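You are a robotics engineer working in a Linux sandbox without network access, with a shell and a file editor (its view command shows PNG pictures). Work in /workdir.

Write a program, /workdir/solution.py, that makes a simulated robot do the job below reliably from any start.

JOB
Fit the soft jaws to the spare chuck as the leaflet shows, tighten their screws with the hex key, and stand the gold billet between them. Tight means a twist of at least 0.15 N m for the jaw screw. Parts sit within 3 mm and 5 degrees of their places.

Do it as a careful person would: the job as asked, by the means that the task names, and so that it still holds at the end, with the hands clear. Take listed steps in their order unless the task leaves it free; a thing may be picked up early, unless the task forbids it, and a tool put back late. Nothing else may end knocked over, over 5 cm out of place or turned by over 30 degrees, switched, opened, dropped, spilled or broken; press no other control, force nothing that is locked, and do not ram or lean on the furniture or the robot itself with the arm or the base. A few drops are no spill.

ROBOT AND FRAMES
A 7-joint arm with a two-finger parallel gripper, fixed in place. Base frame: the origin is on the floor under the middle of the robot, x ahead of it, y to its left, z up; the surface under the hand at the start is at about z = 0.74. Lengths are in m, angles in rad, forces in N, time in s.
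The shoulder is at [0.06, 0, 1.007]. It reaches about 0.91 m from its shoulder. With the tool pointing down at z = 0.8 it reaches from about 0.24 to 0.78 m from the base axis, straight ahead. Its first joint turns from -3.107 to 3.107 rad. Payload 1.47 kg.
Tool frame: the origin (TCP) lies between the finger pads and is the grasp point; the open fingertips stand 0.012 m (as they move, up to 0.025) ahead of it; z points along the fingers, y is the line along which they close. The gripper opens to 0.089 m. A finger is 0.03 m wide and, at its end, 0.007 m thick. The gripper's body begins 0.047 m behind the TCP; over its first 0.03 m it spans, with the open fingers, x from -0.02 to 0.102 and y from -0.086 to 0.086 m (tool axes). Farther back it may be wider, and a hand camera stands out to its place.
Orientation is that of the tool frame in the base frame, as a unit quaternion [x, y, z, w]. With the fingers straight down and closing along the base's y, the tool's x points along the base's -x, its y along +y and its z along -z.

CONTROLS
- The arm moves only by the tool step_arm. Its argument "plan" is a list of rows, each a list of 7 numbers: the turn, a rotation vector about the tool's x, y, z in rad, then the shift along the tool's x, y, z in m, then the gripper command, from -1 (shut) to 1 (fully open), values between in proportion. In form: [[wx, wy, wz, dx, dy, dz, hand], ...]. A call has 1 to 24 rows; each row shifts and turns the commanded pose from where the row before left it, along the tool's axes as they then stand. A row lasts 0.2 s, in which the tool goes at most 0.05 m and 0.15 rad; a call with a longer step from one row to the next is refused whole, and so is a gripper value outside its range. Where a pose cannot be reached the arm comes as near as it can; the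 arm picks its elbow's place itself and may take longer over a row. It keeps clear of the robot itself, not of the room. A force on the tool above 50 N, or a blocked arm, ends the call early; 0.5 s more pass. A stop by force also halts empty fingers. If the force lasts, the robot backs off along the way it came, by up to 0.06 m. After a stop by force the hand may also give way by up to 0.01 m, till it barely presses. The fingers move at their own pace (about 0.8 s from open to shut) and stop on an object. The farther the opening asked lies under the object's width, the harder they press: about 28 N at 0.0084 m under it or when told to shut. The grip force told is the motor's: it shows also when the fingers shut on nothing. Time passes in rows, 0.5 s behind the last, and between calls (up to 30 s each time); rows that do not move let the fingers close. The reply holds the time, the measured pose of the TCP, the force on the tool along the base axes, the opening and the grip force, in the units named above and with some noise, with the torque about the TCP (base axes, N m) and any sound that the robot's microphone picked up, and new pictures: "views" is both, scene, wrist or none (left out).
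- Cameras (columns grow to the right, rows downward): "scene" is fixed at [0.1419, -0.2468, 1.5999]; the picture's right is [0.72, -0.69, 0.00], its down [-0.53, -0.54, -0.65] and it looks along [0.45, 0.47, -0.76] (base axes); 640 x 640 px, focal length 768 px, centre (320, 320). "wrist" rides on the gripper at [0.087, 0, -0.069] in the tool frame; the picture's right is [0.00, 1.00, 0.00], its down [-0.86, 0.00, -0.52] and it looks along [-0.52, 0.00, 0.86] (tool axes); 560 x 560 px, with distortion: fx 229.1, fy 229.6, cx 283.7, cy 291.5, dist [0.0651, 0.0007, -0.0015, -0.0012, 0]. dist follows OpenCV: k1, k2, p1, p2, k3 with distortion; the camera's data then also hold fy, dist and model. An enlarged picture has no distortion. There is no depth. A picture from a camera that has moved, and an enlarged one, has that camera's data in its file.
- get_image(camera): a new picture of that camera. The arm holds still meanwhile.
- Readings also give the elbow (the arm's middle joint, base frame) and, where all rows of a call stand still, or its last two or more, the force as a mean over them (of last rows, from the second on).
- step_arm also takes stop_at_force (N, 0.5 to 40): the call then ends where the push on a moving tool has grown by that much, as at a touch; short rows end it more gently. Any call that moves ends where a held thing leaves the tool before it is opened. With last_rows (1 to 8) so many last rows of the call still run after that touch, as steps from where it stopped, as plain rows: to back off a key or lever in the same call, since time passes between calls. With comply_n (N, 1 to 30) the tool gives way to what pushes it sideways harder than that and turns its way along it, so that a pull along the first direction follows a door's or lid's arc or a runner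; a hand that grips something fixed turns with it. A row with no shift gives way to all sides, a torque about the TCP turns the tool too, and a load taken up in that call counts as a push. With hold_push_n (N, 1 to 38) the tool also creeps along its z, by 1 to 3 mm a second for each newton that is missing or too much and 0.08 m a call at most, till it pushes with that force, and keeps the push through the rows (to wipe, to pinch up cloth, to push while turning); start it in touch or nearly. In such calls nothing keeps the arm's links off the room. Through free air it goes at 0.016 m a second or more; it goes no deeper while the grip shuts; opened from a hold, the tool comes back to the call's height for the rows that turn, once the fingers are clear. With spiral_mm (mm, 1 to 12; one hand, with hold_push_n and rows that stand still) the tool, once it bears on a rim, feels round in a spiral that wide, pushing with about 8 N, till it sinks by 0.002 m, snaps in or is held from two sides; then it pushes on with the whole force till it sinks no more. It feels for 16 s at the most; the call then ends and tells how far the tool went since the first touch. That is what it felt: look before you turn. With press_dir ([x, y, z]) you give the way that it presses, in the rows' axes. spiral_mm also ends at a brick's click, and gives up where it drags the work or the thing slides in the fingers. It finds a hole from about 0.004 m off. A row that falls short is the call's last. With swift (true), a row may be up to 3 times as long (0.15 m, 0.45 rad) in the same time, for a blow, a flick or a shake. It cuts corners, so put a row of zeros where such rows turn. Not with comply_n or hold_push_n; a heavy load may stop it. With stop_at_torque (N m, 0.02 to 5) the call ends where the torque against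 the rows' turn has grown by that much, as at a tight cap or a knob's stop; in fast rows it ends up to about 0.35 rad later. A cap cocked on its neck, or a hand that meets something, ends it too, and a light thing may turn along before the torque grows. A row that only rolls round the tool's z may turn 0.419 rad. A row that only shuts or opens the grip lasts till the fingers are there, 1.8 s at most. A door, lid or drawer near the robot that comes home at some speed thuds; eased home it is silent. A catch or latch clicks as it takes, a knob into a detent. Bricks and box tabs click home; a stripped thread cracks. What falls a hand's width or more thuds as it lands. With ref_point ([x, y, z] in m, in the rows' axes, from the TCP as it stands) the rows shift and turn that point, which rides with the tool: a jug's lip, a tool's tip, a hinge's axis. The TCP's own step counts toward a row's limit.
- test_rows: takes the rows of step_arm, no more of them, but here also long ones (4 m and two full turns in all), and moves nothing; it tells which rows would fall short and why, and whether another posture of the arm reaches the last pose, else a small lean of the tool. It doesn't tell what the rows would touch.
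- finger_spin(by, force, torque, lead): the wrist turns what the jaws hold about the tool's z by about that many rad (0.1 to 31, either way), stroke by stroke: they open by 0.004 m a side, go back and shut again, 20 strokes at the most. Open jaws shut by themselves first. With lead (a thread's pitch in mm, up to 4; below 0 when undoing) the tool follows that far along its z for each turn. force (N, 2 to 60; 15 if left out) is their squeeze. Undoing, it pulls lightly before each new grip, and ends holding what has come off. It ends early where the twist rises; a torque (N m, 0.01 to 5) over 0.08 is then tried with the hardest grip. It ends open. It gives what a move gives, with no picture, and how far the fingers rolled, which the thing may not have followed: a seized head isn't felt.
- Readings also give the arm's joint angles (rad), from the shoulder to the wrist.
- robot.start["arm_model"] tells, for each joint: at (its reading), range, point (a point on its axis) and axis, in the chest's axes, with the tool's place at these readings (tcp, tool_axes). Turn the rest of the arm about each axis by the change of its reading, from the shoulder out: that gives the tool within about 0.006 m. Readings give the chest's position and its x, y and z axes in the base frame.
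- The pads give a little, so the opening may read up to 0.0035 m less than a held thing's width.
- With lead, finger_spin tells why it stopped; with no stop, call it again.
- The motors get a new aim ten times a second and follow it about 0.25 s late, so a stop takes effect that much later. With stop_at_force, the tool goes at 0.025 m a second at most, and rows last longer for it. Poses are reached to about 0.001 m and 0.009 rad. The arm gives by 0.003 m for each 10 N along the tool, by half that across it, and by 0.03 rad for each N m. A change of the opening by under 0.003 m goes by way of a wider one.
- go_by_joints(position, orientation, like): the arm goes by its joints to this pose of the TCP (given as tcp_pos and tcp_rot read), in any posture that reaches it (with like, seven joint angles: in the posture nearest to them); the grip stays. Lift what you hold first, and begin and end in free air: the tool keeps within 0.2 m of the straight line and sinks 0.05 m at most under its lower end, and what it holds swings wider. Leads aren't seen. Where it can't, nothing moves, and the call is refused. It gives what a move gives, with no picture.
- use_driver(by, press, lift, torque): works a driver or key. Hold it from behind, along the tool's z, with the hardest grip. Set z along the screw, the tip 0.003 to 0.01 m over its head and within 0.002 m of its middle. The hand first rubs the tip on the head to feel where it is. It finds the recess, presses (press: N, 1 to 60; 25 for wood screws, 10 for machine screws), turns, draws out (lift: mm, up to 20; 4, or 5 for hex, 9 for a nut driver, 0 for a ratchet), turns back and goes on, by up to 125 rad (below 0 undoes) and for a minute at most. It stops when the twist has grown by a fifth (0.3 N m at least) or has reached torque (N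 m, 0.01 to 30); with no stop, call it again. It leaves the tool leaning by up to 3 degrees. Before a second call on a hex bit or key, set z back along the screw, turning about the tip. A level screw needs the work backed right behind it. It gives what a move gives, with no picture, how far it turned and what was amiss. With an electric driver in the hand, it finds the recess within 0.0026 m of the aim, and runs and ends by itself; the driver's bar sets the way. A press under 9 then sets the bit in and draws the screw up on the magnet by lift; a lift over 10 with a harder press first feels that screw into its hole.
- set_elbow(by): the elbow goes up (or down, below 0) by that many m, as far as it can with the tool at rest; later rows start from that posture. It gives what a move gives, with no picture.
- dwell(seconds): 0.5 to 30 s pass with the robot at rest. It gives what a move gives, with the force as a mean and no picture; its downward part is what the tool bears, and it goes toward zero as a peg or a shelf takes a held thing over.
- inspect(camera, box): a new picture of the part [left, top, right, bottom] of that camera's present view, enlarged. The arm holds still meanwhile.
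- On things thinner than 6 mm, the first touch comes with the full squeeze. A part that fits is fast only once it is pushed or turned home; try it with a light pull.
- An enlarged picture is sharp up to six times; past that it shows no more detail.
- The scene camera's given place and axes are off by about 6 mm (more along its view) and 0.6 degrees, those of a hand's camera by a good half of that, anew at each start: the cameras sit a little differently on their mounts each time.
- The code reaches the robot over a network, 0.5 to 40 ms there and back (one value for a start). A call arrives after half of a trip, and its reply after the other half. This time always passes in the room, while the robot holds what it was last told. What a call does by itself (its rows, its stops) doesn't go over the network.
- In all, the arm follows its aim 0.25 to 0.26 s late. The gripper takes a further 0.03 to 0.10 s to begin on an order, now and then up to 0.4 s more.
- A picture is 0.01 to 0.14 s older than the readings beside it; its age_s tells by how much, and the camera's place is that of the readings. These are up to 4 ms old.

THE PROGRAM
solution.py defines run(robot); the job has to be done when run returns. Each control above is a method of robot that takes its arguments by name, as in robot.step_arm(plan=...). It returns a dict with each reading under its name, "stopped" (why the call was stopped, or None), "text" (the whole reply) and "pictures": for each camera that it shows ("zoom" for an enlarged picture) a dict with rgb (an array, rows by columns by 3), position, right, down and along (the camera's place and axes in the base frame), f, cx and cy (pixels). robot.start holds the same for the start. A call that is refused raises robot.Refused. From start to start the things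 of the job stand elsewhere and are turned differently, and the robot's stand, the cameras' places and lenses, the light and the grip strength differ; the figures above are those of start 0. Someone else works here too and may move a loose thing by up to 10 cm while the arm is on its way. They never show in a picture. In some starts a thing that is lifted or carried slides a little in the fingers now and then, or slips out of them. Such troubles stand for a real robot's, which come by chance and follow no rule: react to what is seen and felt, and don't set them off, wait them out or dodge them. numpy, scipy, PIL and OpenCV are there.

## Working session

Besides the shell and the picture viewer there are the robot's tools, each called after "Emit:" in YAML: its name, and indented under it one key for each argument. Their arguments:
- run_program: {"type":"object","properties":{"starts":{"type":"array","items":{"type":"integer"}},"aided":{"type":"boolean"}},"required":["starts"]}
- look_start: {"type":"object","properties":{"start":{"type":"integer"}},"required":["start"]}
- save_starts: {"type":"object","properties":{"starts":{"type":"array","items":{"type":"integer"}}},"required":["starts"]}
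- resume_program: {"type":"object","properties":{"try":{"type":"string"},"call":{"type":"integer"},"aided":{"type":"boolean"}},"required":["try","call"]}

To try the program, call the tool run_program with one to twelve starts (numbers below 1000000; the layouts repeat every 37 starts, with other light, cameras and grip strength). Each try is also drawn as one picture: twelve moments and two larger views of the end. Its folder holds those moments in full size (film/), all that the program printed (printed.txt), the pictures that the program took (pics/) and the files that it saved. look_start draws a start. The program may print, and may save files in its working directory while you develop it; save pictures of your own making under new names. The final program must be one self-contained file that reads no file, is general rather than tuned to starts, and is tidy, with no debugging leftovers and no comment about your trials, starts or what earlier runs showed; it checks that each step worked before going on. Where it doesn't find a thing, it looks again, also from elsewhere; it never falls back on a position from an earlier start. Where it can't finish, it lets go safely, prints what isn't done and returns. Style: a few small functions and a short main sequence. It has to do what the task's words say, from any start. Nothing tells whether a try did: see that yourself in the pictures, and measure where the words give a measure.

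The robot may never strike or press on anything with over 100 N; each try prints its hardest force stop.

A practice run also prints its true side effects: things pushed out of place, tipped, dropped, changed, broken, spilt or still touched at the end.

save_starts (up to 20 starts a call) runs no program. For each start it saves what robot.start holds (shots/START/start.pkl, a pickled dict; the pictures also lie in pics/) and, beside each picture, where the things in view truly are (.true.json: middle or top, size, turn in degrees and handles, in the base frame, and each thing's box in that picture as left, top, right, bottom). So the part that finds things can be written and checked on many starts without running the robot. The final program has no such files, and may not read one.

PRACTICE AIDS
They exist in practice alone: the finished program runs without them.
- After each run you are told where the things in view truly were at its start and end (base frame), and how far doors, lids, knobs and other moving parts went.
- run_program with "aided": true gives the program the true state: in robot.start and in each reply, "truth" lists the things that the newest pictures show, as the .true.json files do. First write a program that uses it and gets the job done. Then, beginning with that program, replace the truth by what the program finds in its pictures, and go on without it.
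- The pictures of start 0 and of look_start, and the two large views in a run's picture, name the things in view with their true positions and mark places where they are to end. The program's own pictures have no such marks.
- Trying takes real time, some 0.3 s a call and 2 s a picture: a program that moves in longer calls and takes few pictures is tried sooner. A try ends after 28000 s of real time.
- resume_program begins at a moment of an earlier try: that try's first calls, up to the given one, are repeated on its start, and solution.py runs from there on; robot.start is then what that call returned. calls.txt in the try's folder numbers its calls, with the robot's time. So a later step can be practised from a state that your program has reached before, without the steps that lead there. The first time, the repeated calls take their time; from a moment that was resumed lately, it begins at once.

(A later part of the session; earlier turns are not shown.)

```bash
cd /workdir && cat src/i_handle.py src/j_job.py; cat dev/dbg.py dev/exp.py dev/build.sh dev/ed.py dev/lg dev/lib.py dev/show.py dev/tex.py dev/ttip.py dev/tfall.py
```

```text
# ---------------------------------------------------------------- handling

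def relocate(arm, thing, span=0.008, least=0.45):
    """Look closely at a thing that should be here, and measure where it is."""
    view = arm.look_at(thing.corners(), span + 0.007)
    yaws = np.arange(-0.24, 0.25, 0.08) if thing.kind.turns else [0]
    found = search(view, [thing.moved(0, 0, 0, yaw) for yaw in yaws], span * (1 + thing.wobbly), 0.001)
    found, share = refine([view], found)
    DEBUG("relocate", arm, thing, found, share)
    if share < least:
        raise Retry(f"the {thing.kind.name} is not where it should be")
    return found


def feel_tip(arm, bench, key):
    """Measure how the hex key has slid and pitched in the fingers: stand it like this on a flat spot and look at its tip."""
    seat = key @ inv(held(arm))
    travel(arm, bench, raised(seat, 0.022))
    if arm.move(raised(seat, -0.008), 0.005, stop_at_force=4) or not arm.load:
        raise Retry("the hex key's tip met nothing")
    was = arm.pose @ arm.load.pose
    tip = relocate(arm, Thing(TIP, raised(was, key[2, 3] - was[2, 3])), 0.012).pose[:3, 3]
    axis = carry(was, np.mean(HEX_KEY.holds[0], 0)) - tip
    DEBUG("tip", arm, was, frame(tip, turn(np.cross(was[:3, 2], axis / norm(axis))) @ was[:3, :3]))
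    arm.load = Thing(HEX_KEY, inv(arm.pose) @ frame(tip, turn(np.cross(was[:3, 2], axis / norm(axis))) @ was[:3, :3]))
    arm.move(raised(arm.aim, 0.022), 0.012)


def held(arm):
    """The load in tool terms, if it is still there."""
    if not arm.load:
        raise Retry("the hand has lost its load")
    return arm.load.pose


def pick(arm, bench, plan):
    """Take a thing up."""
    kind = plan.thing.kind
    arm.grip(plan.width + SPARE)
    travel(arm, bench, raised(plan.thing.pose @ plan.grasp, HOVER))
    bench.loose.remove(plan.thing)
    bench.handled.add(kind)
    bench.origin = relocate(arm, plan.thing)
    goal = bench.origin.pose @ plan.grasp
    arm.move(raised(goal, HOVER))
    if not arm.move(raised(goal, 0.001), stop_at_force=5):
        raise Retry(f"the fingers met something on the way to the {kind.name}")
    arm.settle(goal)
    miss = inv(arm.pose) @ goal
    arm.grip(0)
    DEBUG("grip", arm, plan)
    if not -0.004 < arm.gap - plan.width < 0.002:
        arm.grip(max(arm.gap, plan.width) + SPARE)
        raise Retry(f"the fingers did not close on the {kind.name}")
    pitch = Rotation.from_matrix(miss[:3, :3]).as_rotvec() * [0, 1, 0]
    arm.load = Thing(kind, screwed(miss[:3, 3] * [1, 0, 1], pitch) @ inv(plan.grasp))
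    if kind is HEX_KEY and bench.key_yaw is None:
        bench.key_yaw = heading(bench.origin.pose)
    if not arm.move(raised(goal, HOVER), 0.012) or not arm.load:
        raise Retry(f"the {kind.name} did not come up")


def lower(arm, seat, depth):
    """Lower the load into a seat of this depth, feeling for the seat if it catches; True if it went in."""
    def short():
        return arm.pose[2, 3] - seat[2, 3]

    slack = min(0.65 * depth, 0.008) if depth else 0.012
    if arm.move(raised(seat, depth + 0.005), stop_at_force=5):
        arm.settle(raised(seat, depth + 0.004))
        arm.move(raised(arm.aim, -depth - 0.008), 0.002, stop_at_force=5)
    DEBUG("lowered", arm, seat)
    for _ in range(2):
        if depth and arm.load and short() > slack:
            arm.act("step_arm", plan=[[0, 0, 0, 0, 0, 0, arm.hand]] * 10, hold_push_n=8, spiral_mm=3,
                    press_dir=(-arm.pose[2, :3]).tolist())
            DEBUG("spiral", arm, seat)
    return arm.load and short() < slack


def aim_at_hole(arm, bench, goal, stand):
    """Look at the stand from just above a place in it; returns the place as it then is."""
    travel(arm, bench, raised(goal.pose @ inv(held(arm)), HOVER))
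    bench.loose.remove(stand)
    found = relocate(arm, stand, least=0.6)
    bench.loose.append(found)
    goal = replace(goal, pose=frame(carry(found.pose @ inv(stand.pose), goal.pose[:3, 3]), goal.pose[:3, :3]))
    sight = np.linspace(arm.camera[:3, 3], held(arm)[:3, 3], 100)
    if goal.kind is HEX_KEY and distances(sight, arm.load.solids())[:, 0].min() > 0.001:
        feel_tip(arm, bench, goal.pose @ frame([0, 0.015, goal.sunk]))
    return goal


def put(arm, bench, goal):
    """Carry the load to a place, seat it there and let go; returns it as it is then seen."""
    if bench.stand_of(goal):
        goal = aim_at_hole(arm, bench, goal, bench.stand_of(goal))
    seat = goal.pose @ inv(held(arm))
    travel(arm, bench, raised(seat, min(goal.sunk + 0.02, HOVER)))
    seated = lower(arm, seat, goal.sunk)
    if seated:
        arm.grip(arm.gap + SPARE)
    arm.move(raised(arm.aim, HOVER - max(arm.aim[2, 3] - seat[2, 3], 0)), 0.012)
    if not seated:
        raise Retry(f"the {goal.kind.name} did not go into its place")
    return relocate(arm, settled(bench, goal))


def settled(bench, thing):
    """How a thing that is let go like this comes to rest."""
    if thing.kind is SCREW and 0 < thing.sunk < 0.02:
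        return Thing(SCREW, raised(thing.pose, -DROP_IN), thing.sunk + DROP_IN)
    if cant(thing) < 0.2:
        return thing
    axis = np.abs(thing.pose[2, :3]).argmax()
    hinge = np.cross(thing.pose[:3, axis] * np.sign(thing.pose[2, axis]), [0, 0, 1])
    edge = thing.corners()[thing.corners()[:, 2].argmin()]
    return Thing(thing.kind, screwed(edge, hinge * cant(thing) / norm(hinge)) @ frame(-edge) @ thing.pose)


def put_down(arm, bench):
    """Free the hand: put the load into a stand, or back where it came from."""
    for places in [*slots(bench, arm.load.kind), [bench.origin] * (not bench.origin.sunk)]:
        seats = {place: place.pose @ inv(arm.load.pose) for place in places}
        places = [place for place in places if strain(seats[place]) < np.inf and usable(bench, seats[place][None], arm.gap)[0]]
        if places:
            bench.loose.append(put(arm, bench, min(places, key=lambda place: strain(seats[place]))))
            return
    raise Retry(f"there is no place to put the {arm.load.kind.name} down")


def take(arm, bench, kind, planner):
    """Take up a thing of this kind as the planner says; if it finds no way, first bring the thing to a handier place."""
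    for _ in range(4):
        standing = [thing for thing in bench.nearest(kind) if thing.stands_up()]
        plan = standing and planner(standing)
        if plan:
            pick(arm, bench, plan)
            return plan.goal
        plan = plan_stopover(bench, bench.nearest(kind)[0])
        pick(arm, bench, plan)
        bench.loose.append(put(arm, bench, plan.goal))
    raise Retry(f"the {kind.name} could not be taken up")


# ---------------------------------------------------------------- the job

TORQUE = 0.3
STROKE = 5.2
DRIVER_DEPTH = 0.032


def fit_part(arm, bench, kind):
    """Bring one more thing of this kind to its place on the chuck."""
    place = take(arm, bench, kind, lambda things: choose(bench, things, variants(bench.places(kind)), SMALL_TILTS, 0.35))
    if not sits(put(arm, bench, place), place):
        raise Retry(f"the {kind.name} does not sit right")
    bench.fitted.append(place)


def plan_driver(bench, key):
    """A grasp on the hex key from straight behind, or None."""
    width, length = np.ptp(HEX_KEY.corners, axis=0)[1:]
    options = [frame([0, 0, length - DRIVER_DEPTH + fingertip(width)], pointing_down(yaw)) for yaw in (0, np.pi)]
    options = [grasp for grasp in options if usable(bench, (key.pose @ grasp)[None], width)[0]]
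    return options and Plan(key, min(options, key=lambda grasp: strain(key.pose @ grasp)), width, key)


def wound_back(arm, point):
    """The hex key upright with its tip at a point, and the hand turned back for a stroke."""
    return upright(*point, heading(frame(axes=pointing_down(bearing_of(point) + STROKE / 2)) @ held(arm)))


def ready_driver(arm, bench):
    """Have the hex key straight and deep in the hand, and know where its tip is."""
    spot = carry(bench.chuck @ upright(yaw=2 * np.pi / 3), [0.066, 0, JAW_TOP])
    for _ in range(3):
        if not arm.load:
            take(arm, bench, HEX_KEY, lambda keys: plan_driver(bench, keys[0]))
        feel_tip(arm, bench, wound_back(arm, spot))
        depth = HEX_KEY.height + fingertip(arm.gap) - held(arm)[2, 3]
        if abs(held(arm)[0, 2]) < 0.08 and depth > DRIVER_DEPTH - 0.01:
            return
        put_down(arm, bench)
    raise Retry("the hex key does not stay straight in the hand")


def twist_screw(arm, angle, step, torque):
    """Press on the hex key and turn it clockwise about its tip; True if the twist has grown by this torque."""
    count = round(angle / step)
    for first in range(0, count, 24):
        row = [*(-step * arm.aim[2, :3]).tolist(), 0, 0, 0, arm.hand]
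        arm.act("step_arm", plan=[row] * min(count - first, 24), ref_point=held(arm)[:3, 3].tolist(),
                hold_push_n=6, stop_at_torque=torque)
        DEBUG("twist", arm)
        if arm.reply["stopped"]:
            return "torque" in arm.reply["stopped"]
    return False


def tighten(arm, bench, screw):
    """Run a screw down with the hex key, stroke by stroke, until it is home and tight."""
    head = carry(screw.pose, [0, 0, SCREW.height])
    for _ in range(12):
        ready_driver(arm, bench)
        seat = wound_back(arm, head) @ inv(held(arm))
        travel(arm, bench, raised(seat, 0.012))
        arm.settle(raised(seat, 0.004))
        arm.move(raised(arm.aim, -0.022), 0.002, stop_at_force=4)
        DEBUG("head", arm, head)
        tight = twist_screw(arm, STROKE, 0.11, TORQUE)
        sunk = arm.pose[2, 3] - seat[2, 3]
        arm.move(raised(arm.aim, 0.012 - sunk), 0.004)
        if tight and sunk < SCREW_HOME - SCREW_LOOSE:
            bench.tight.append(screw)
            return
    raise Retry("a screw does not come tight")


def key_is_home(bench):
    return any(thing.kind is HEX_KEY and thing.sunk and not thing.wobbly for thing in bench.loose)


def stow_key(arm, bench):
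    """Return the hex key to its holder, by way of the rack if the holder is too far for the hand as it holds the key."""
    if arm.load:
        put_down(arm, bench)
    if not key_is_home(bench):
        place = take(arm, bench, HEX_KEY, lambda keys: choose(bench, keys, next(slots(bench, HEX_KEY)), ALL_TILTS))
        bench.loose.append(put(arm, bench, place))


def withdraw(arm, bench):
    """Lift the hand clear of everything."""
    arm.move(raised(arm.aim, 0.03), 0.012)
    with suppress(Retry):
        travel(arm, bench, from_polar([heading(bench.chuck), 0.42, 1.1, 0, 0, 0]))
    tidy_posture(arm, heading(bench.chuck))


def to_do(bench):
    """What is still to be done, in its order: words, step and arguments."""
    steps = [(f"fit a {kind.name}", fit_part, kind) for kind in (KEY, JAW, SCREW) for _ in bench.places(kind)]
    steps += [("tighten a screw", tighten, thing) for thing in bench.fitted if thing.kind is SCREW and thing not in bench.tight]
    steps += [("put the hex key back", stow_key)] * (not key_is_home(bench))
    return steps + [("stand the billet between the jaws", fit_part, BILLET)] * len(bench.places(BILLET))


def work(arm, bench):
    """Do the steps one by one; after a mishap, look over the bench anew and free the hand before going on."""
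    mishaps, known = 0, False
    while to_do(bench) and mishaps < 8:
        try:
            if not known:
                withdraw(arm, bench)
                survey(arm, bench)
                if arm.load:
                    put_down(arm, bench)
                known = True
            else:
                _, step, *arguments = to_do(bench)[0]
                step(arm, bench, *arguments)
                mishaps = 0
        except Retry as mishap:
            print(f"{mishap}; looking again")
            mishaps, known = mishaps + 1, False


def run(robot):
    arm = Arm(robot)
    bench = Bench(find_chuck(arm))
    work(arm, bench)
    withdraw(arm, bench)
    print("Not done: " + ", ".join(words for words, *_ in to_do(bench)) if to_do(bench) else "Done.")

# ================= debug layer (development only) =================
import pickle, time as _time
np.set_printoptions(suppress=True, precision=2, linewidth=200)
LOG = []; HEAD = np.zeros(3)
_print = print
def dprint(*a):
    with open('dbg.txt', 'a') as fh: _print(*a, file=fh)
def print(*a):
    _print(*a); dprint('>>', *a)
class Spy:
    def __init__(self, robot):
        self._r = robot; self.start = robot.start; self.Refused = robot.Refused; self.n = 0; self.last = robot.start
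    def __getattr__(self, name):
        f = getattr(self._r, name)
        def call(**kw):
            r = f(**kw); self.n += 1
            if 'tcp_pos' in r: self.last = r
            if r.get('pictures'):
                pic = dict(list(r['pictures'].values())[0]); rgb = pic.pop('rgb')
                LOG.append(dict(n=self.n, pic=pic, png=cv2.imencode('.png', rgb)[1], truth=r.get('truth'), tcp=self.last['tcp_pos'], rot=self.last['tcp_rot'], gap=self.last['finger_gap'], t=self.last['t'], joints=self.last['joint angles']))
                with open('log.pkl', 'ab') as fh: pickle.dump(LOG[-1], fh)
            odd = {k: v for k, v in r.items() if k.startswith(('heard', 'out of', 'turned', 'the tool went'))}
            st = r.get('stopped')
            if odd or (st and 'as was asked' not in st):
                dprint(f'   [{self.n} t={r.get("t")} {name}]', st or '', odd or '', 'p', r.get('tcp_pos'), 'gap', r.get('finger_gap'), 'J', np.round(self.last['joint angles'], 1))
            return r
        return call
NAMES = {KEY: 'brass drive key', JAW: 'soft jaw', SCREW: 'jaw screw', HEX_KEY: 'red-handled hex key', BILLET: 'anodized setting billet', RACK: 'screw rack', HOLDER: 'key holder', TIP: 'red-handled hex key'}
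MID = {KEY: [0, 0, .009], JAW: [.0063, 0, .015], SCREW: [0, 0, .0215], HEX_KEY: [0, 0, .058], BILLET: [0, 0, .03], RACK: [0, 0, .014], HOLDER: [0, 0, .02], TIP: [0, 0, .058]}
def vs_truth(thing):
    T = [t for t in (LOG[-1]['truth'] or []) if t['name'] == NAMES[thing.kind]]
    if not T: return None
    c = carry(thing.pose, MID[thing.kind]); t = min(T, key=lambda t: norm(c - t['centre']))
    dy = (np.degrees(heading(thing.pose)) - t['yaw'] + 90) % 180 - 90 if thing.kind.turns else 0
    return np.r_[(c - t['centre']) * 1000, dy].round(1)
def DEBUG(what, arm, *a):
    n = f'{arm.robot.n} t{arm.reply["t"]:.0f}'
    if what in ('relocate', 'hold'):
        with open('things.pkl', 'ab') as fh: pickle.dump((what, len(LOG) - 1, a[0].kind.name, a[0].pose, a[0].sunk, a[1].pose, arm.mount, arm.pose), fh)
    if what == 'relocate' and a[0].kind is TIP and a[2] > 0.6: pass
    elif what == 'relocate':
        dprint(n, 'see', a[0].kind.name, 'moved', ((a[1].pose - a[0].pose)[:2, 3] * 1000).round(1), f'{np.degrees(apart(a[0].pose, a[1].pose)[1]):.1f} share {a[2]:.2f} err', vs_truth(a[1]))
    elif what == 'hold':
        dprint(n, '  hold', (a[3] * [1000, 1000, 57.3]).round(1), f'share {a[2]:.2f} err0', vs_truth(a[0]), 'err', vs_truth(a[1]))
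    elif what == 'examine':
        b = a[1]
        if b:
            with open('things.pkl', 'ab') as fh:
                for i in range(len(a[2])): pickle.dump((what, len(LOG) - 1 - i, b.kind.name, a[0].pose, b.sunk, b.pose, arm.mount, arm.pose), fh)
        dprint(n, 'examine', a[0].kind.name, a[0].middle().round(3), 'up', a[0].pose[2, :3].round(), '->', b and (b.pose[2, :3].round(), contrasts(a[2], b), 'err', vs_truth(b)))
    elif what == 'tip':
        l = inv(arm.pose) @ a[1]; was = inv(arm.pose) @ a[0]
        dprint(n, '  tip', (l[:3, 3] * 1000).round(1), 'change', ((l - was)[:3, 3] * 1000).round(1), f'pitch {np.degrees(l[0, 2]):.1f} err', vs_truth(Thing(HEX_KEY, a[1])), 'screws', [(round(t['centre'][2] * 1000), t['yaw']) for t in LOG[-1]['truth'] or [] if t['name'] == 'jaw screw'])
    elif what in ('head', 'twist'):
        if what == 'head': HEAD[:] = a[0]
        if arm.load: dprint(n, '   ', what, (((arm.pose @ arm.load.pose)[:3, 3] - HEAD) * 1000).round(1), 'F', arm.reply['contact_force'], 'M', arm.reply['moment'], f'J3 {arm.joints[2]:.1f}')
    elif what == 'grip':
        dprint(n, f'  grip gap {arm.gap*1000:.1f}/{a[0].width*1000:.0f} tilt {np.degrees(np.arccos(min(1,-arm.pose[2,2]))):.0f} bend {bends(arm.pose[None])[0]:.1f} J', np.round(arm.joints, 1))
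    elif what in ('lowered', 'spiral'):
        dprint(n, ' ', what, ((arm.pose - a[0])[:3, 3] * 1000).round(1), 'F', arm.reply['contact_force'])
    elif what != 'driver': dprint(n, what, *a)
_run = run
def run(robot):
    _run(Spy(robot))
#!/bin/bash
cd /workdir
cat src/[a-z]_*.py dev/dbg.py "${1:-dev/exp.py}" > solution.py && python3 -m py_compile solution.py
def sub(f, a, b):
    f='/workdir/'+f; s=open(f).read(); assert s.count(a)==1, (f,a,s.count(a)); open(f,'w').write(s.replace(a,b))
def between(f, a, b, new):
    f='/workdir/'+f; s=open(f).read(); i=s.index(a); j=s.index(b,i) if b else len(s); open(f,'w').write(s[:i]+new+s[j:])
#!/bin/bash
# lg run from to : debug lines between call numbers
grep -v "^contact\|^moment\|^finger\|^grip_\|^joint\|^elbow\|^chest\|^tcp\|^t:\|^$\| driver \|^turned\|^stop\|^mean\|^st$\|^sto$" /workdir/runs/$1/dbg.txt | sed 's/; the commanded pose is now the measured one//; s/ J \[.*//; s/^ *\[//; s/the tool went since the first touch/went/; s/stopped in row [0-9]*: //; s/it sank and bears again, or is held from two sides/sank/; s/ step_arm\]//; s/; trying again//' | awk -v a=${2:-0} -v b=${3:-99999} '{if ($1+0>0) n=$1+0} n>=a && n<=b' | cut -c1-${4:-150}
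import glob, pickle, sys, time
for f in sorted(glob.glob('/workdir/src/[a-z]_*.py')): exec(compile(open(f).read(), f, 'exec'))
sys.path.insert(0,'/workdir/dev')
from sheet import sheet
np.set_printoptions(suppress=True, precision=2, linewidth=200)
def load(run):
    out=[]
    with open(f'/workdir/runs/{run}/log.pkl','rb') as fh:
        while True:
            try: l=pickle.load(fh)
            except EOFError: break
            if 'png' in l: l['pic']['rgb']=cv2.imdecode(l.pop('png'),1)
            out.append(l)
    return out
def draw(view, shapes, gain=1.3, im=None, col=(255,0,255)):
    if im is None: im = (255 * (np.clip(view.rgb,0,255) / 255) ** (1 / gain)).astype(np.uint8).copy()
    for k,b,n in outlines(view, shapes):
        for u, v in view.project(b @ shapes[k][0]):
            if 0 <= u < im.shape[1]-1 and 0 <= v < im.shape[0]: im[int(v), int(u):int(u)+2] = col
    return im
KN={k.name:k for k in STOCK}
DEBUG=lambda *a:None
def things_of(run):
    out=[]
    with open(f'/workdir/runs/{run}/things.pkl','rb') as fh:
        while True:
            try: out.append(pickle.load(fh))
            except EOFError: return out
from lib import *
# show.py run:n,n,n ...   pictures by call number, with expected (green) and found (magenta) outlines
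ims=[]
for a in sys.argv[2:]:
    r,ns=a.split(':'); L=load(r); T={L[t[1]]['n']:t for t in things_of(r)}
    for n in map(int,ns.split(',')):
        l=min(L,key=lambda l:abs(l['n']-n))
        if l['n'] in T:
            what,i,k,p0,sunk,p1,M,P=T[l['n']]; v=View(l['pic'],M)
            im=draw(v,Thing(KN[k],p0,sunk).shapes(),col=(0,255,0)); ims.append(draw(v,Thing(KN[k],p1,sunk).shapes(),im=im))
        else: ims.append(draw(View(l['pic']),[]))
size=int(sys.argv[1]); sheet(ims,'../tmp/a.png',1280//size,size)
from lib import *
# tex.py run ... : redo the examinations of a run offline
NAMES = {KEY: 'brass drive key', JAW: 'soft jaw', SCREW: 'jaw screw', HEX_KEY: 'red-handled hex key', BILLET: 'anodized setting billet'}
MID = {KEY: [0, 0, .009], JAW: [.0063, 0, .015], SCREW: [0, 0, .0215], HEX_KEY: [0, 0, .058], BILLET: [0, 0, .03]}
ims=[]
for a in sys.argv[1:]:
    r,*ns=a.split(':'); L=load(r); groups={}
    for what,i,k,p0,sunk,p1,M,P in things_of(r):
        if what=='examine': groups.setdefault((k,p0.tobytes(),P.tobytes()),[]).append((i,p0,M))
    for (k,_,_),g in groups.items():
        n=L[g[0][0]]['n']
        if ns and str(n) not in ns[0].split(','): continue
        kind=KN[k]; views=[View(L[i]['pic'],M) for i,_,M in g[::-1]]; stray=Thing(kind,g[0][1]); t=time.time()
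        ground=stray.corners()[:,2].min()
        opts=[gu for v in views for gu in guesses(v,kind,v.project(stray.shapes()[0][0].mean(0)),ground,[(0,0,0)]*(not kind.stand)+list(kind.falls))]
        flat=max([refine(views,o,(0.003,0.0015,0.0007))[0] for o in opts],key=lambda t:evidence(views,t)); t1=time.time()
        free=tumble(views,opts+[flat])
        T=[t for i,_,_ in g for t in L[i]['truth'] if t['name']==NAMES[kind]]
        def err(th):
            if not T: return 'none'
            c=carry(th.pose,MID[kind]); tt=min(T,key=lambda t:norm(c-t['centre']))
            return f"{((c-tt['centre'])*1000).round()} tilt {np.degrees(np.arccos(th.pose[2,2])):.0f}/{tt['tilt']} ev {evidence(views,th):.0f} c{contrasts(views,th)}"
        print(r,n,k,'| flat',err(flat),'| free',err(free),f'{t1-t:.0f}+{time.time()-t1:.0f}s',flush=True)
        ims+=[draw(v,free.shapes()) for v in views]
sheet(ims[:16],'../tmp/a.png',4,320)
from lib import *
SH=Kind('shaft',[(rod(0.0035,0,0.097,count=6),'dark')],0); ims=[]; E=[]
for r in sys.argv[1:]:
    L=load(r)
    for what,i,k,p0,sunk,p1,M,P in things_of(r):
        if what=='relocate' and 'tip' in k:
            v=View(L[i]['pic'],M); T=[t for t in L[i]['truth'] if t['name'].startswith('red')]
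            if not T or T[0]['tilt']>12: continue
            T=T[0]; hc=carry(p0,[0,0,.1065]); 
            # start from the best guess, so that the search range is the same for all
            v.blank(carry(p0,HEX_KEY.parts[0][0]))
            f=search(v,[Thing(SH,p0)],0.014,0.001); f,share=refine([v],f)
            tip=f.pose[:3,3]; mid=tip+(hc-tip)/norm(hc-tip)*0.058
            e=(inv(P)[:3,:3]@(mid-T['centre'])*1000); E.append(e)
            if norm(e)>1.5 or share<0.3: print(r,L[i]['n'],e.round(1),f'share {share:.2f}'); ims.append(draw(View(L[i]['pic'],M),f.shapes()))
print(len(E),np.median(E,0),np.std(E,0)); sheet(ims[:8],'../tmp/a.png',4,320)
from tplan import *
rng=np.random.default_rng(int(sys.argv[1]))
for kind in [KN[k] for k in sys.argv[2:]]:
  for fall in kind.falls:
    for trial in range(3):
        b=bench_of(int(rng.integers(37))); t=time.time()
        b.loose=[th for th in b.loose if th.kind is not kind and (th.kind not in (KEY,JAW) or kind is KEY)]
        while True:
            side=1 if kind in (KEY,JAW) else -1
            p=carry(b.chuck,[rng.uniform(-.15,.1),side*rng.uniform(0.1,0.3),TABLE]); th=resting(kind,p,fall).moved(0,0,0,rng.uniform(0,6.28))
            if distances(th.corners()+[0,0,.002],b.solids()[1:]).min()>0.002: break
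        b.loose.append(th)
        pl=(lambda keys: plan_driver(b,keys[0])) if kind is HEX_KEY else (lambda things: choose(b, things, variants(b.places(kind)), SMALL_TILTS,0.35))
        print(kind.name,np.round(fall,1),((inv(b.chuck)@th.pose)[:2,3]*1000).round(),fake_take(b,kind,pl)[0],f'{time.time()-t:.0f}s',flush=True)
```

```bash
cd /workdir && ls runs | tail -8; for s in 0 1 11 17; do echo "=== $s"; dev/lg 024_start$s 0 99999 170 | grep -v "  grip\| see \|  lowered" | head -70; done
```

```text
021_start11
021_start17
022_start1
023_start1
024_start0
024_start1
024_start11
024_start17
=== 0
53 t=95.8 the held thing left the tool  p [0.5551, 0.367, 0.8628] gap 0.0
>> the held thing left the tool; looking again
75 t134 examine key [0.55 0.36 0.75] up [-1.  0.  0.] -> (array([0., 0., 1.]), array([1.  , 0.97], dtype=float32), 'err', array([ 0.3, -0.1, -0.3,  0.7]))
103 t=175.9 sank {'went': [-0.0012, -0.0004, 0.0002]} p [0.7023, 0.1697, 0.8476] gap 0.0121
103 t176   spiral [-0.5 -0.3  0.6] F [0.5, 0.6, -0.4]
211 t=307.6 the held thing left the tool  p [0.6814, 0.2166, 0.8773] gap 0.0
>> the held thing left the tool; looking again
234 t370 examine soft jaw [0.67 0.31 0.76] up [ 0.  0. -1.] -> (array([ 0.,  0., -1.]), array([0.79, 0.57], dtype=float32), 'err', array([ 0.1,  3.2, -6.3, -0.3]))
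>> the soft jaw is not where it should be; looking again
284 t492 examine soft jaw [0.67 0.3  0.76] up [ 0.  0. -1.] -> (array([ 0.,  0., -1.]), array([0.62, 0.72], dtype=float32), 'err', array([ 1.3,  3.2, -6.3,  3.2]))
>> the soft jaw is not where it should be; looking again
311 t592 examine soft jaw [0.67 0.3  0.76] up [ 0.  0. -1.] -> (array([ 0., -1.,  0.]), array([0.77, 0.63], dtype=float32), 'err', array([ 4.1, -6.7, -6.6,  0.5]))
>> the soft jaw is not where it should be; looking again
337 t675 examine soft jaw [0.67 0.31 0.76] up [ 0.  0. -1.] -> (array([ 0.,  0., -1.]), array([0.73, 0.74], dtype=float32), 'err', array([ 0.6,  3.5, -6.3,  1.2]))
>> the fingers did not close on the soft jaw; looking again
374 t777 examine soft jaw [0.67 0.3  0.76] up [ 0.  0. -1.] -> (array([ 0., -1.,  0.]), array([0.78, 0.6 ], dtype=float32), 'err', array([ 3.7, -7.2, -6.6,  0.8]))
>> the fingers did not close on the soft jaw; looking again
411 t858 examine soft jaw [0.64 0.32 0.76] up [ 0.  0. -1.] -> (array([ 0.,  0., -1.]), array([0.84, 0.99], dtype=float32), 'err', array([ 0.6,  0.2, -0.3,  0.5]))
432 t=904.2 the held thing left the tool  p [0.6372, 0.3242, 0.8205] gap 0.0
>> the soft jaw did not come up; looking again
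455 t959 examine soft jaw [0.64 0.33 0.76] up [ 0.  0. -1.] -> (array([ 0.,  0., -1.]), array([0.82, 0.99], dtype=float32), 'err', array([-0.2, -0.2, -0.3,  0.7]))
591 t=1141.5 the held thing left the tool {'heard': 'thud'} p [0.6048, 0.2896, 0.8783] gap 0.0002
>> the held thing left the tool; looking again
614 t1196 examine soft jaw [0.52 0.37 0.75] up [0. 1. 0.] -> (array([0., 1., 0.]), array([0.99, 0.88], dtype=float32), 'err', array([ 0.1, -0.5, -0.6,  0.7]))
>> the hex key did not come up; looking again
764 t=1402.2 the held thing left the tool  p [0.712, -0.2276, 0.9036] gap 0.0
785 t1446 examine hex key [ 0.71 -0.23  0.8 ] up [0. 0. 1.] -> (array([0., 0., 1.]), array([0.98, 0.97], dtype=float32), 'err', array([-1. , -0.6, -0.3,  0.3]))
801 t1475   tip [ -8.7   0.4 109.3] change [-9.4  1.2  0. ] pitch 5.1 err [ 5.  -1.6 -0.5  0.4] screws [(840, -57.0), (840, -31.0), (840, -11.0)]
810 t1488   tip [  1.9   0.5 114.4] change [10.6  0.1  5.1] pitch -0.6 err [-0.1  0.3 -0.5 -0. ] screws [(840, -57.0), (840, -31.0), (840, -11.0)]
843 t1528   tip [ -5.8  -0.1 114.6] change [-5.7  0.1  5.8] pitch 2.9 err [ 3.6 -0.5 -0.3  0.2] screws [(840, -57.0), (840, -31.0), (840, -11.0)]
848 t1533     head [0.9 0.4 0.2] F [-0.8, -0.1, 1.5] M [-0.02, 0.01, -0.02] J3 -0.5
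849 t1538     twist [  2.4   1.4 -11.7] F [-0.4, 1.2, 5.2] M [0.11, 0.03, -0.01] J3 -0.9
850 t1544     twist [  3.8  -2.7 -11.9] F [1.8, -1.6, 4.5] M [-0.22, -0.22, 0.02] J3 -1.2
856 t1558   tip [  1.7  -0.8 114.5] change [ 8.2 -1.4  0. ] pitch -1.5 err [ 1.2 -0.1 -0.5 -0.2] screws [(840, -57.0), (840, -31.0), (840, -84.0)]
869 t1571     head [ 0.8 -0.4 -1.3] F [-0.5, -0.1, 0.1] M [-0.04, 0.03, 0.02] J3 -0.3
870 t1576     twist [-0.4  0.9 -1.8] F [-3.0, -0.4, 5.3] M [-0.04, 0.31, 0.02] J3 -0.6
871 t1581     twist [ 1.  -0.8 -2.4] F [-0.7, -0.7, 4.8] M [-0.14, 0.03, 0.01] J3 -1.0
877 t1595   tip [ -0.9  -0.4 119.6] change [-2.1  0.7  5. ] pitch -0.5 err [ 0.8  0.  -0.3  0.1] screws [(840, -57.0), (840, -31.0), (839, -3.0)]
886 t1608   tip [ -0.8   0.3 123.4] change [0.1 0.7 3.7] pitch -0.5 err [ 0.1 -1.6 -0.3  0.4] screws [(840, -57.0), (840, -31.0), (839, -3.0)]
922 t1649   tip [ -7.2  -0.1 108.8] change [-8.  -0.1  0.2] pitch 4.0 err [ 2.3 -0.1 -0.4  0.2] screws [(840, -57.0), (840, -31.0), (839, -3.0)]
938 t1662     head [ 0.3 -0.6 -1.3] F [1.4, 0.4, 0.8] M [-0.01, -0.03, 0.02] J3 -0.1
939 t1667     twist [-0.1 -0.2 -1.8] F [0.2, 1.1, 5.1] M [-0.03, 0.0, -0.02] J3 -0.4
940 t1672     twist [-0.4  0.1 -2.3] F [-0.5, 0.6, 3.7] M [-0.03, 0.03, -0.01] J3 -0.8
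946 t1686   tip [ -1.5  -0.2 108.6] change [ 6.7  0.5 -0. ] pitch 0.4 err [ 0.4 -0.7 -0.4  0.2] screws [(840, -57.0), (840, -31.0), (838, 85.0)]
957 t1697     head [ 0.9 -0.  -6.7] F [2.3, 0.9, -0.1] M [0.05, -0.19, -0.02] J3 0.1
958 t1702     twist [-0.6  0.3 -7.3] F [0.6, 1.5, 5.5] M [0.15, 0.0, 0.03] J3 -0.3
959 t1707     twist [ 0.8  0.5 -7.7] F [0.7, 2.3, 6.4] M [0.14, -0.04, 0.01] J3 -0.6
965 t1722   tip [ -7.6  -0.3 108.5] change [-6.1 -0.1 -0.1] pitch 3.7 err [ 3.1 -0.8 -0.3 -0.3] screws [(840, -57.0), (840, -31.0), (837, 148.0)]
981 t1736     head [-0.8 -0.1 -3.2] F [-0.1, 0.3, -0.3] M [-0.01, 0.0, 0.0] J3 0.2
982 t1742     twist [-0.4  0.6 -3.7] F [-0.9, 0.3, 5.1] M [0.02, 0.12, -0.01] J3 -0.2
983 t1747     twist [-0.2 -0.2 -4.1] F [-1.2, -0.4, 5.8] M [0.01, 0.15, -0.02] J3 -0.5
989 t1761   tip [ -7.7  -0.3 108.3] change [ 0.8  0.3 -0.3] pitch 3.2 err [ 3.8 -1.4 -0.3  0.4] screws [(840, -57.0), (840, -31.0), (836, -130.0)]
999 t1771     head [ 0.3  0.4 -3.7] F [0.0, -0.7, 0.3] M [0.0, 0.0, 0.02] J3 0.3
1000 t1776     twist [ 1.9  0.3 -4.4] F [0.0, 0.1, 4.4] M [-0.06, 0.05, 0.02] J3 -0.1
1001 t1781     twist [  5.1  -3.6 -11.4] F [1.9, -2.8, 5.5] M [-0.42, -0.2, 0.03] J3 -0.4
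1007 t1796   tip [ -8.2  -0.5 108. ] change [-0.1  0.1 -0.1] pitch 3.1 err [ 4.6 -1.9 -0.3 -0.4] screws [(840, -57.0), (840, -31.0), (835, 59.0)]
1015 t1803     head [ 1.8 -0.6 -4.1] F [0.2, 0.2, 1.6] M [-0.01, 0.02, 0.01] J3 0.4
1016 t1809     twist [  2.7   1.4 -10.8] F [0.2, 0.9, 5.8] M [0.1, -0.01, 0.03] J3 0.0
1017 t1814     twist [  4.4  -2.8 -11.1] F [0.9, -1.9, 4.9] M [-0.2, -0.15, 0.04] J3 -0.4
1023 t1828   tip [ -8.3  -0.3 108.2] change [-0.   0.3  0.2] pitch 3.1 err [ 5.1 -1.3 -0.3  0.4] screws [(840, -57.0), (840, -31.0), (835, -29.0)]
1029 t1835     head [ -1.6  -0.1 -11.4] F [-0.9, -0.1, -0.5] M [0.02, 0.06, 0.0] J3 0.5
1030 t1840     twist [  0.8   2.2 -11.6] F [0.4, 1.5, 4.9] M [0.16, -0.06, 0.04] J3 0.1
1031 t1846     twist [  2.   -1.7 -11.6] F [-0.3, -1.1, 6.4] M [-0.16, 0.1, 0.05] J3 -0.3
1037 t1860   tip [ -9.2  -0.3 107.8] change [-0.9  0.1 -0.4] pitch 3.6 err [ 5.  -2.  -0.3  0.4] screws [(840, -57.0), (840, -31.0), (835, -29.0)]
1053 t1876     head [  0.1   1.  -10.9] F [-0.5, -0.1, -1.3] M [-0.01, 0.04, 0.01] J3 0.5
1054 t1881     twist [  2.2   3.8 -11.3] F [0.0, 1.2, 4.7] M [0.14, 0.05, -0.01] J3 0.1
1055 t1886     twist [  4.6  -1.  -11.4] F [1.3, -0.7, 4.5] M [-0.14, -0.18, 0.01] J3 -0.3
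1061 t1901   tip [ -0.5  -0.2 108.5] change [9.6 0.5 0.5] pitch -1.6 err [ 2.  -1.1 -0.6 -0.4] screws [(840, -57.0), (840, -31.0), (835, -29.0)]
1077 t1914     head [-0.5  0.7 -5.1] F [0.0, -0.8, -1.2] M [-0.01, 0.01, -0.03] J3 0.5
1078 t1920     twist [-1.1  0.1 -6.7] F [-2.0, 0.3, 5.0] M [-0.04, 0.26, 0.04] J3 0.1
=== 1
87 t=143.0 sank {'went': [-0.0002, 0.0003, -0.0066]} p [0.558, 0.1656, 0.8467] gap 0.0118
87 t143   spiral [-0.2 -0.  -0. ] F [-0.4, 0.0, 0.9]
160 t=228.1 the held thing left the tool  p [0.5842, 0.3049, 0.8792] gap 0.0003
>> the held thing left the tool; looking again
181 t290 examine soft jaw [0.78 0.47 0.76] up [ 0. -1.  0.] -> (array([ 0., -1.,  0.]), array([0.96, 0.96], dtype=float32), 'err', array([ 0.1,  0.4, -0.5,  0.1]))
>> there is no way to take the soft jaw; looking again
>> there is no way to take the soft jaw; looking again
>> there is no way to take the soft jaw; looking again
>> there is no way to take the soft jaw; looking again
>> there is no way to take the soft jaw; looking again
>> there is no way to take the soft jaw; looking again
>> there is no way to take the soft jaw; looking again
>> there is no way to take the soft jaw; looking again
>> Not done: fit a soft jaw, fit a screw, fit a screw, fit a screw, stand the billet between the jaws
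=== 11
223 t=304.0 sank {'went': [-0.0022, 0.0004, -0.0056]} p [0.6639, -0.022, 0.8537] gap 0.0303
223 t304   spiral [-1.2  1.   3.9] F [1.2, -0.7, -1.5]
332 t431   tip [-61.8  -0.   99.7] change [-8.6  0.  11.5] pitch 29.4 err [ 1.1 -0.6 -0.3 -0.1] screws [(840, -49.0), (840, -23.0), (840, -38.0)]
372 t477   tip [ -0.2   0.3 108.8] change [1.5 0.4 0.1] pitch -0.6 err [ 0.6 -0.2 -0.3  0.5] screws [(840, -49.0), (840, -23.0), (840, -38.0)]
386 t489     head [ 0.2 -0.1 -1. ] F [0.7, -0.7, 0.6] M [-0.03, 0.0, 0.01] J3 0.3
387 t494     twist [-0.1 -0.3 -1.8] F [-2.4, -1.1, 5.6] M [-0.01, 0.26, -0.04] J3 -0.1
388 t499     twist [ 0.1 -0.3 -2.1] F [-2.4, -0.3, 6.3] M [-0.07, 0.25, -0.02] J3 -0.5
394 t513   tip [ -8.9   0.3 108.6] change [-8.8  0.  -0.2] pitch 4.2 err [ 3.8 -1.8 -0.5  0.3] screws [(840, -49.0), (840, -23.0), (839, 48.0)]
399 t520     head [-1.   0.9 -7.6] F [-1.2, 0.5, 0.4] M [0.04, 0.2, -0.02] J3 0.3
400 t525     twist [ 2.6  2.1 -7.8] F [-1.5, 0.9, 7.1] M [0.08, 0.04, 0.03] J3 -0.1
401 t530     twist [ 3.  -3.4 -7.7] F [0.1, -2.9, 6.0] M [-0.31, 0.01, 0.01] J3 -0.5
407 t544   tip [ -8.4   0.  112. ] change [0.2 0.6 3.4] pitch 3.9 err [ 2.8 -2.2 -0.3  0.3] screws [(840, -49.0), (840, -23.0), (839, 44.0)]
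423 t560     head [ -1.2   0.5 -11. ] F [-0.3, -0.2, 0.4] M [0.07, -0.03, -0.01] J3 0.4
424 t565     twist [  0.8   2.5 -11.1] F [0.9, 1.4, 4.1] M [0.17, -0.08, 0.0] J3 -0.0
425 t570     twist [  0.8  -2.4 -11.1] F [0.6, -1.8, 7.1] M [-0.23, 0.07, 0.01] J3 -0.4
431 t585   tip [ -0.2   0.  112.7] change [8.1 0.1 0.7] pitch -0.4 err [-0.3 -0.6 -0.5  0.5] screws [(840, -49.0), (840, -23.0), (839, 44.0)]
440 t594     head [ 0.9 -0.3 -2.1] F [1.1, -0.1, 0.6] M [0.03, -0.05, -0.01] J3 0.4
441 t600     twist [-0.8 -0.4 -6.2] F [-3.0, -0.4, 5.3] M [-0.08, 0.23, 0.0] J3 -0.0
442 t605     twist [ 0.6  0.1 -6.5] F [-0.5, -0.3, 5.4] M [0.03, 0.09, 0.05] J3 -0.4
448 t619   tip [ -3.8   0.4 119.6] change [-3.5  0.5  6.9] pitch 1.5 err [ 1.1 -1.6 -0.3  0.2] screws [(840, -49.0), (840, -23.0), (838, 127.0)]
457 t633   tip [  0.6  -0.3 119.9] change [ 4.4 -0.7  0.2] pitch -0.9 err [-0.1  0.9 -0.3  0.3] screws [(840, -49.0), (840, -23.0), (838, 127.0)]
491 t=672.5 the held thing left the tool {'heard': 'thud, thud'} p [0.6235, 0.074, 0.9794] gap 0.0
>> the held thing left the tool; looking again
513 t717 examine hex key [0.56 0.01 0.75] up [0. 1. 0.] -> (array([0., 1., 0.]), array([0.29, 0.33], dtype=float32), 'err', array([ 2.5, -1.6, -6.8, -1. ]))
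521 t735 examine hex key [0.56 0.02 0.75] up [0. 1. 0.] -> (array([0., 1., 0.]), array([0.22, 0.48], dtype=float32), 'err', array([ 0.1, -4.4, -6.8, -2.5]))
>> there is no clear way; looking again
557 t799 examine hex key [0.56 0.01 0.75] up [0. 1. 0.] -> (array([0., 1., 0.]), array([0.22, 0.49], dtype=float32), 'err', array([ 0.1, -4.5, -6.8, -2.6]))
>> there is no clear way; looking again
593 t863 examine hex key [0.56 0.01 0.75] up [0. 1. 0.] -> (array([0., 1., 0.]), array([0.23, 0.48], dtype=float32), 'err', array([ 0. , -4.2, -6.8, -2.5]))
>> there is no clear way; looking again
629 t926 examine hex key [0.56 0.01 0.75] up [0. 1. 0.] -> (array([0., 1., 0.]), array([0.23, 0.52], dtype=float32), 'err', array([-0.1, -4.2, -6.8, -2.8]))
>> there is no clear way; looking again
665 t990 examine hex key [0.56 0.01 0.75] up [0. 1. 0.] -> (array([0., 1., 0.]), array([0.22, 0.47], dtype=float32), 'err', array([ 0.1, -4.3, -6.8, -2.4]))
>> there is no clear way; looking again
701 t1053 examine hex key [0.56 0.01 0.75] up [0. 1. 0.] -> (array([0., 1., 0.]), array([0.22, 0.47], dtype=float32), 'err', array([ 0.1, -4.2, -6.8, -2.4]))
>> there is no clear way; looking again
737 t1117 examine hex key [0.56 0.01 0.75] up [0. 1. 0.] -> (array([0., 1., 0.]), array([0.23, 0.48], dtype=float32), 'err', array([ 0.1, -4.5, -6.8, -2.5]))
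>> there is no clear way; looking again
>> Not done: tighten a screw, tighten a screw, tighten a screw, put the hex key back, stand the billet between the jaws
=== 17
99 t=153.6 sank {'went': [-0.0005, -0.0004, -0.0072]} p [0.5587, 0.2158, 0.847] gap 0.0122
99 t154   spiral [-0.2 -0.2  1.1] F [-0.5, -0.8, 0.8]
154 t=221.5 sank {'went': [-0.0009, -0.0001, -0.0071]} p [0.558, 0.3245, 0.8467] gap 0.0118
154 t222   spiral [-0.6 -0.7 -0. ] F [0.0, -0.1, 1.0]
>> the soft jaw is not where it should be; looking again
210 t335 examine soft jaw [0.71 0.5  0.76] up [0. 0. 1.] -> (array([0., 0., 1.]), array([0.74, 0.85], dtype=float32), 'err', array([ 0.4,  0.8, -0.4, -0.2]))
445 t626   tip [-12.2   1.2 108.5] change [-12.1   1.5  -0.1] pitch 6.1 err [ 6.5  0.1 -0.8  0.2] screws [(840, -66.0), (840, -55.0), (840, -51.0)]
454 t643   tip [ -1.   -0.3 108.6] change [11.2 -1.5  0.1] pitch 0.1 err [ 0.5  1.  -0.7  0.2] screws [(840, -66.0), (840, -55.0), (840, -51.0)]
481 t683   tip [-11.1   0.5 109.4] change [-10.    0.8  -0.3] pitch 5.4 err [ 5.7 -0.  -0.7 -0.5] screws [(840, -66.0), (840, -55.0), (840, -51.0)]
490 t700   tip [-11.9  -0.1 108.7] change [-0.8 -0.6 -0.7] pitch 5.8 err [ 0.8  5.9 -0.4  0.5] screws [(840, -66.0), (840, -55.0), (840, -51.0)]
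508 t=731.5  {'went': [0.0028, 0.0016, -0.0008]} p [0.5553, -0.1396, 0.888] gap 0.0175
508 t732   spiral [ 2.7  1.6 33.1] F [-1.6, 2.3, 8.0]
509 t=748.2  {'went': [-0.0001, -0.0027, -0.0009]} p [0.5552, -0.1423, 0.8868] gap 0.0175
509 t748   spiral [ 2.6 -1.1 31.9] F [1.1, 0.2, 5.9]
>> the hex key did not go into its place; looking again
>> the arm fell short; looking again
536 t790   tip [ -4.5 -13.4 107.6] change [  7.5 -13.2  -1.1] pitch 1.9 err [ 7.2  2.7 -1.   0. ] screws [(840, -66.0), (840, -55.0), (840, -51.0)]
554 t=822.2  {'went': [-0.0001, 0.0021, -0.001]} p [0.5531, -0.1389, 0.8858] gap 0.0175
554 t822   spiral [ 0.1  2.5 31.7] F [-2.0, -1.6, 6.8]
555 t=839.0  {'went': [-0.0002, -0.0013, -0.0007]} p [0.5529, -0.1398, 0.885] gap 0.0175
555 t839   spiral [-0.1  1.6 30.9] F [2.0, 1.4, 6.5]
>> the hex key did not go into its place; looking again
578 t872   tip [  6.2  -1.  106.5] change [10.7 11.7 -1.1] pitch -3.9 err [ 0.6  1.  -0.2 -1.2] screws [(840, -66.0), (840, -55.0), (840, -51.0)]
605 t910   tip [-12.7   0.7 109.3] change [-12.8   0.7   0. ] pitch 6.8 err [ 4.9  0.3 -0.8  0.1] screws [(840, -66.0), (840, -55.0), (840, -51.0)]
621 t=949.3  {'went': [0.0029, -0.0009, -0.0013]} p [0.5557, -0.1417, 0.8871] gap 0.0177
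621 t949   spiral [ 3.8 -0.4 31.4] F [-0.1, 2.4, 8.1]
622 t=966.0  {'went': [-0.0013, 0.0005, -0.0018]} p [0.5542, -0.1412, 0.8851] gap 0.0177
622 t966   spiral [ 2.3  0.1 29.4] F [-1.4, -1.8, 7.5]
>> the hex key did not go into its place; looking again
649 t=1022.3  {'went': [0.0011, -0.0003, -0.0044]} p [0.553, -0.1416, 0.8808] gap 0.0177
649 t1022   spiral [ 0.9 -0.1 25.1] F [0.6, 1.4, 7.9]
650 t=1031.2 sank {'went': [0.0, -0.0049, -0.0418]} p [0.5529, -0.1464, 0.839] gap 0.0177
650 t1031   spiral [  0.8  -4.9 -16.7] F [-0.9, -0.4, 1.6]
>> the hex key is not where it should be; looking again
676 t1076 examine hex key [ 0.56 -0.13  0.8 ] up [0. 0. 1.] -> (array([0., 0., 1.]), array([0.1 , 0.45], dtype=float32), 'err', array([ 4.6, 46.1, 20.6, -3.9]))
684 t1096 examine hex key [ 0.54 -0.12  0.8 ] up [0. 0. 1.] -> (array([0., 0., 1.]), array([0.02, 0.53], dtype=float32), 'err', array([ 1.1, 47.2, 20.6,  5.6]))
>> there is no clear way; looking again
716 t1159 examine hex key [ 0.56 -0.13  0.8 ] up [0. 0. 1.] -> (array([0., 0., 1.]), array([-0.03,  0.46], dtype=float32), 'err', array([ 6.6, 46.4, 20.6, -0.2]))
724 t1178 examine hex key [ 0.54 -0.12  0.8 ] up [0. 0. 1.] -> (array([0., 0., 1.]), array([-0.02,  0.48], dtype=float32), 'err', array([ 0.9, 54.7, 20.6,  5.8]))
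>> there is no clear way; looking again
756 t1241 examine hex key [ 0.56 -0.13  0.8 ] up [0. 0. 1.] -> (array([0., 0., 1.]), array([-0.02,  0.41], dtype=float32), 'err', array([ 7.9, 54.7, 20.6, -0.3]))
764 t1260 examine hex key [ 0.54 -0.12  0.8 ] up [0. 0. 1.] -> (array([0., 0., 1.]), array([0.01, 0.5 ], dtype=float32), 'err', array([ 3.9, 48.5, 20.6,  3.2]))
>> there is no clear way; looking again
>> Not done: tighten a screw, tighten a screw, tighten a screw, put the hex key back, stand the billet between the jaws
```

```bash
cd /workdir && sed -n 508,516p runs/024_start17/calls.txt | cut -c1-260; grep -n "fell short" -B6 -A6 runs/024_start17/dbg.txt | cut -c1-260; dev/lg 024_start0 1078 99999 170 | grep -v "  grip\| see \|  lowered" | tail -n 30; cat dev/tplan.py; ls runs/024_start0
```

```text
508 731.5 s step_arm
509 748.2 s step_arm
510 749.2 s step_arm
511 750.3 s step_arm
512 753.8 s step_arm
513 754.7 s step_arm
514 758.6 s step_arm
515 759.8 s step_arm
516 763.8 s step_arm
68-507 t714   lowered [-0.3  0.2 33.7] F [-1.1, -0.2, 1.3]
69-   [508 t=731.5 step_arm]  {'the tool went since the first touch': [0.0028, 0.0016, -0.0008]} p [0.5553, -0.1396, 0.888] gap 0.0175 J [ 0.9  0.9 -1.5  1.9  0.8  1.2  0.9]
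70-508 t732   spiral [ 2.7  1.6 33.1] F [-1.6, 2.3, 8.0]
71-   [509 t=748.2 step_arm]  {'the tool went since the first touch': [-0.0001, -0.0027, -0.0009]} p [0.5552, -0.1423, 0.8868] gap 0.0175 J [ 0.9  0.8 -1.4  2.   0.8  1.1  0.9]
72-509 t748   spiral [ 2.6 -1.1 31.9] F [1.1, 0.2, 5.9]
73->> the hex key did not go into its place; looking again
74:>> the arm fell short; looking again
75-532 t787 see key holder moved [-0.3  0.6] 0.0 share 0.87 err [ 0.   0.4 -0.4  0.3]
76-536 t790   tip [ -4.5 -13.4 107.6] change [  7.5 -13.2  -1.1] pitch 1.9 err [ 7.2  2.7 -1.   0. ] screws [(840, -66.0), (840, -55.0), (840, -51.0)]
77-553 t805   lowered [ 0.2  0.8 32.8] F [0.6, 0.0, 0.9]
78-   [554 t=822.2 step_arm]  {'the tool went since the first touch': [-0.0001, 0.0021, -0.001]} p [0.5531, -0.1389, 0.8858] gap 0.0175 J [ 0.8  0.7 -1.2  1.8  0.6  1.2  1. ]
79-554 t822   spiral [ 0.1  2.5 31.7] F [-2.0, -1.6, 6.8]
80-   [555 t=839.0 step_arm]  {'the tool went since the first touch': [-0.0002, -0.0013, -0.0007]} p [0.5529, -0.1398, 0.885] gap 0.0175 J [ 0.7  0.7 -1.2  1.8  0.6  1.2  1. ]
1078 t1920     twist [-1.1  0.1 -6.7] F [-2.0, 0.3, 5.0] M [-0.04, 0.26, 0.04] J3 0.1
1079 t1925     twist [ 1.   0.7 -7.2] F [-0.3, 0.0, 6.2] M [0.06, 0.05, -0.03] J3 -0.2
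1085 t1939   tip [ -8.2   0.3 108.4] change [-7.8  0.5 -0.1] pitch 2.6 err [ 5.1 -1.9 -0.4  0.1] screws [(840, -57.0), (840, -31.0), (834, 62.0)]
1096 t1949     head [ 0.8 -0.  -6.2] F [-0.2, -0.2, -0.4] M [0.02, 0.02, 0.0] J3 0.5
1097 t1955     twist [  1.2  -1.2 -10.3] F [1.2, 0.6, -0.7] M [-0.09, -0.12, -0.01] J3 0.1
1098 t1960     twist [  3.9  -1.8 -11.8] F [-0.3, -1.5, 6.0] M [-0.18, 0.01, -0.01] J3 -0.3
1104 t1974   tip [ -0.4  -0.1 110.9] change [ 7.8 -0.4  2.5] pitch -1.5 err [ 1.5 -1.3 -0.5 -0.4] screws [(840, -57.0), (840, -31.0), (834, -70.0)]
1114 t1984     head [ 0.9  0.  -7.3] F [0.0, 0.3, 0.7] M [-0.01, -0.05, 0.02] J3 0.5
1115 t1989     twist [ -0.9   0.1 -11.2] F [-2.4, 0.2, 4.5] M [0.04, 0.22, 0.01] J3 0.1
1116 t1994     twist [  0.5   0.2 -12. ] F [-0.1, 0.9, 4.2] M [0.04, 0.06, 0.01] J3 -0.3
>> a screw does not come tight; looking again
1124 t=2010.2 the held thing left the tool {'heard': 'thud, thud, thud, thud'} p [0.5371, 0.2076, 1.0573] gap 0.0
>> the held thing left the tool; looking again
1125 t=2011.4  {'heard': 'thud'} p [0.5341, 0.2128, 1.0866] gap 0.0
>> the arm fell short; looking again
>> there is no clear way; looking again
>> there is no clear way; looking again
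>> there is no clear way; looking again
>> there is no clear way; looking again
>> Not done: tighten a screw, tighten a screw, tighten a screw, put the hex key back, stand the billet between the jaws
from lib import *
def bench_of(n):
    F,leaf,things=pickle.load(open(f'/workdir/tmp/layout{n}.pkl','rb'))
    b=Bench(Thing(CHUCK,F)); b.leaflet=leaf; b.loose=[Thing(KN[k],p,s) for k,p,s in things]
    if n==30: b.loose.append(resting(HEX_KEY,np.array([0.819,-0.147,b.table])).moved(0,0,0,np.radians(-115)))
    return b
def tell(plan,final):
    P=plan.thing.pose@plan.grasp; G=plan.goal.pose@plan.grasp
    tilt=np.degrees(np.arccos(np.clip([-P[2,2],-G[2,2]],-1,1))); deep=plan.thing.kind.corners[:,2].max()-carry(plan.grasp,[0,0,fingertip(plan.width)])[2]
    if final and tilt[0]<21 and min(bends(np.array([P,G])))>0.3 and plan.width<0.05: return ''
    return f'{plan.thing.kind.name[:3]}[{"" if final else "S "}t{tilt[0]:.0f}/{tilt[1]:.0f} w{plan.width*1000:.0f} d{deep*1000:.0f} c{np.degrees(cant(plan.goal)):.0f}] '
def fake_take(b,kind,planner):
    out=''
    for _ in range(4):
        st=[t for t in b.nearest(kind) if t.stands_up()]
        plan=st and planner(st)
        if plan: b.loose.remove(plan.thing); return out+tell(plan,True),plan
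        try: plan=plan_stopover(b,b.nearest(kind)[0])
        except Retry: break
        out+=tell(plan,False); b.loose.remove(plan.thing); b.loose.append(settled(b,plan.goal))
    th=b.nearest(kind)[0]; b.loose.remove(th)
    return out+f'FAIL({kind.name} r{norm((th.middle()-SHOULDER)[:2]):.3f}) ',None
class Fake: pass
if __name__=='__main__':
  for n in map(int,sys.argv[1:]):
    b=bench_of(n); out=f'{n} r{norm((b.chuck[:3,3]-SHOULDER)[:2]):.3f}: '; t=time.time()
    for kind in (KEY,JAW,SCREW):
        while b.places(kind):
            o,g=fake_take(b,kind,lambda things: choose(b, things, variants(b.places(kind)), SMALL_TILTS, 0.35)); out+=o; b.fitted.append(g.goal if g else b.places(kind)[0])
    b.key_yaw=heading(b.nearest(HEX_KEY)[0].pose)
    o,g=fake_take(b,HEX_KEY,lambda keys: plan_driver(b,keys[0])); out+=o
    if g:
        arm=Fake(); arm.load=Thing(HEX_KEY,inv(g.grasp)); worst=0; room=1
        for sc in [t for t in b.fitted if t.kind is SCREW]:
            seat=wound_back(arm,carry(sc.pose,[0,0,SCREW.height+0.012+0.01]))@g.grasp
            worst=max(worst,norm(wrists(seat[None])[0]-SHOULDER))
            room=min(room,b.clearance(np.array([raised(seat,-0.035)@upright(yaw=a) for a in np.arange(0,STROKE,.2)]),*hand_shape(.018,.018)).min())
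        out+=f'wrist {worst:.3f} room {room:.3f} '
        b.loose.append(g.goal)
        if g.goal.wobbly: o,g=fake_take(b,HEX_KEY,lambda keys: choose(b, keys, next(slots(b,HEX_KEY)), ALL_TILTS)); out+=o; b.loose+=[g.goal] if g else []
    out+=fake_take(b,BILLET,lambda things: choose(b, things, variants(b.places(BILLET)), SMALL_TILTS))[0]
    print(out,f'{time.time()-t:.0f}s',flush=True)
calls.txt
dbg.txt
film
film.png
log.pkl
pics
printed.txt
solution.py
things.pkl
```

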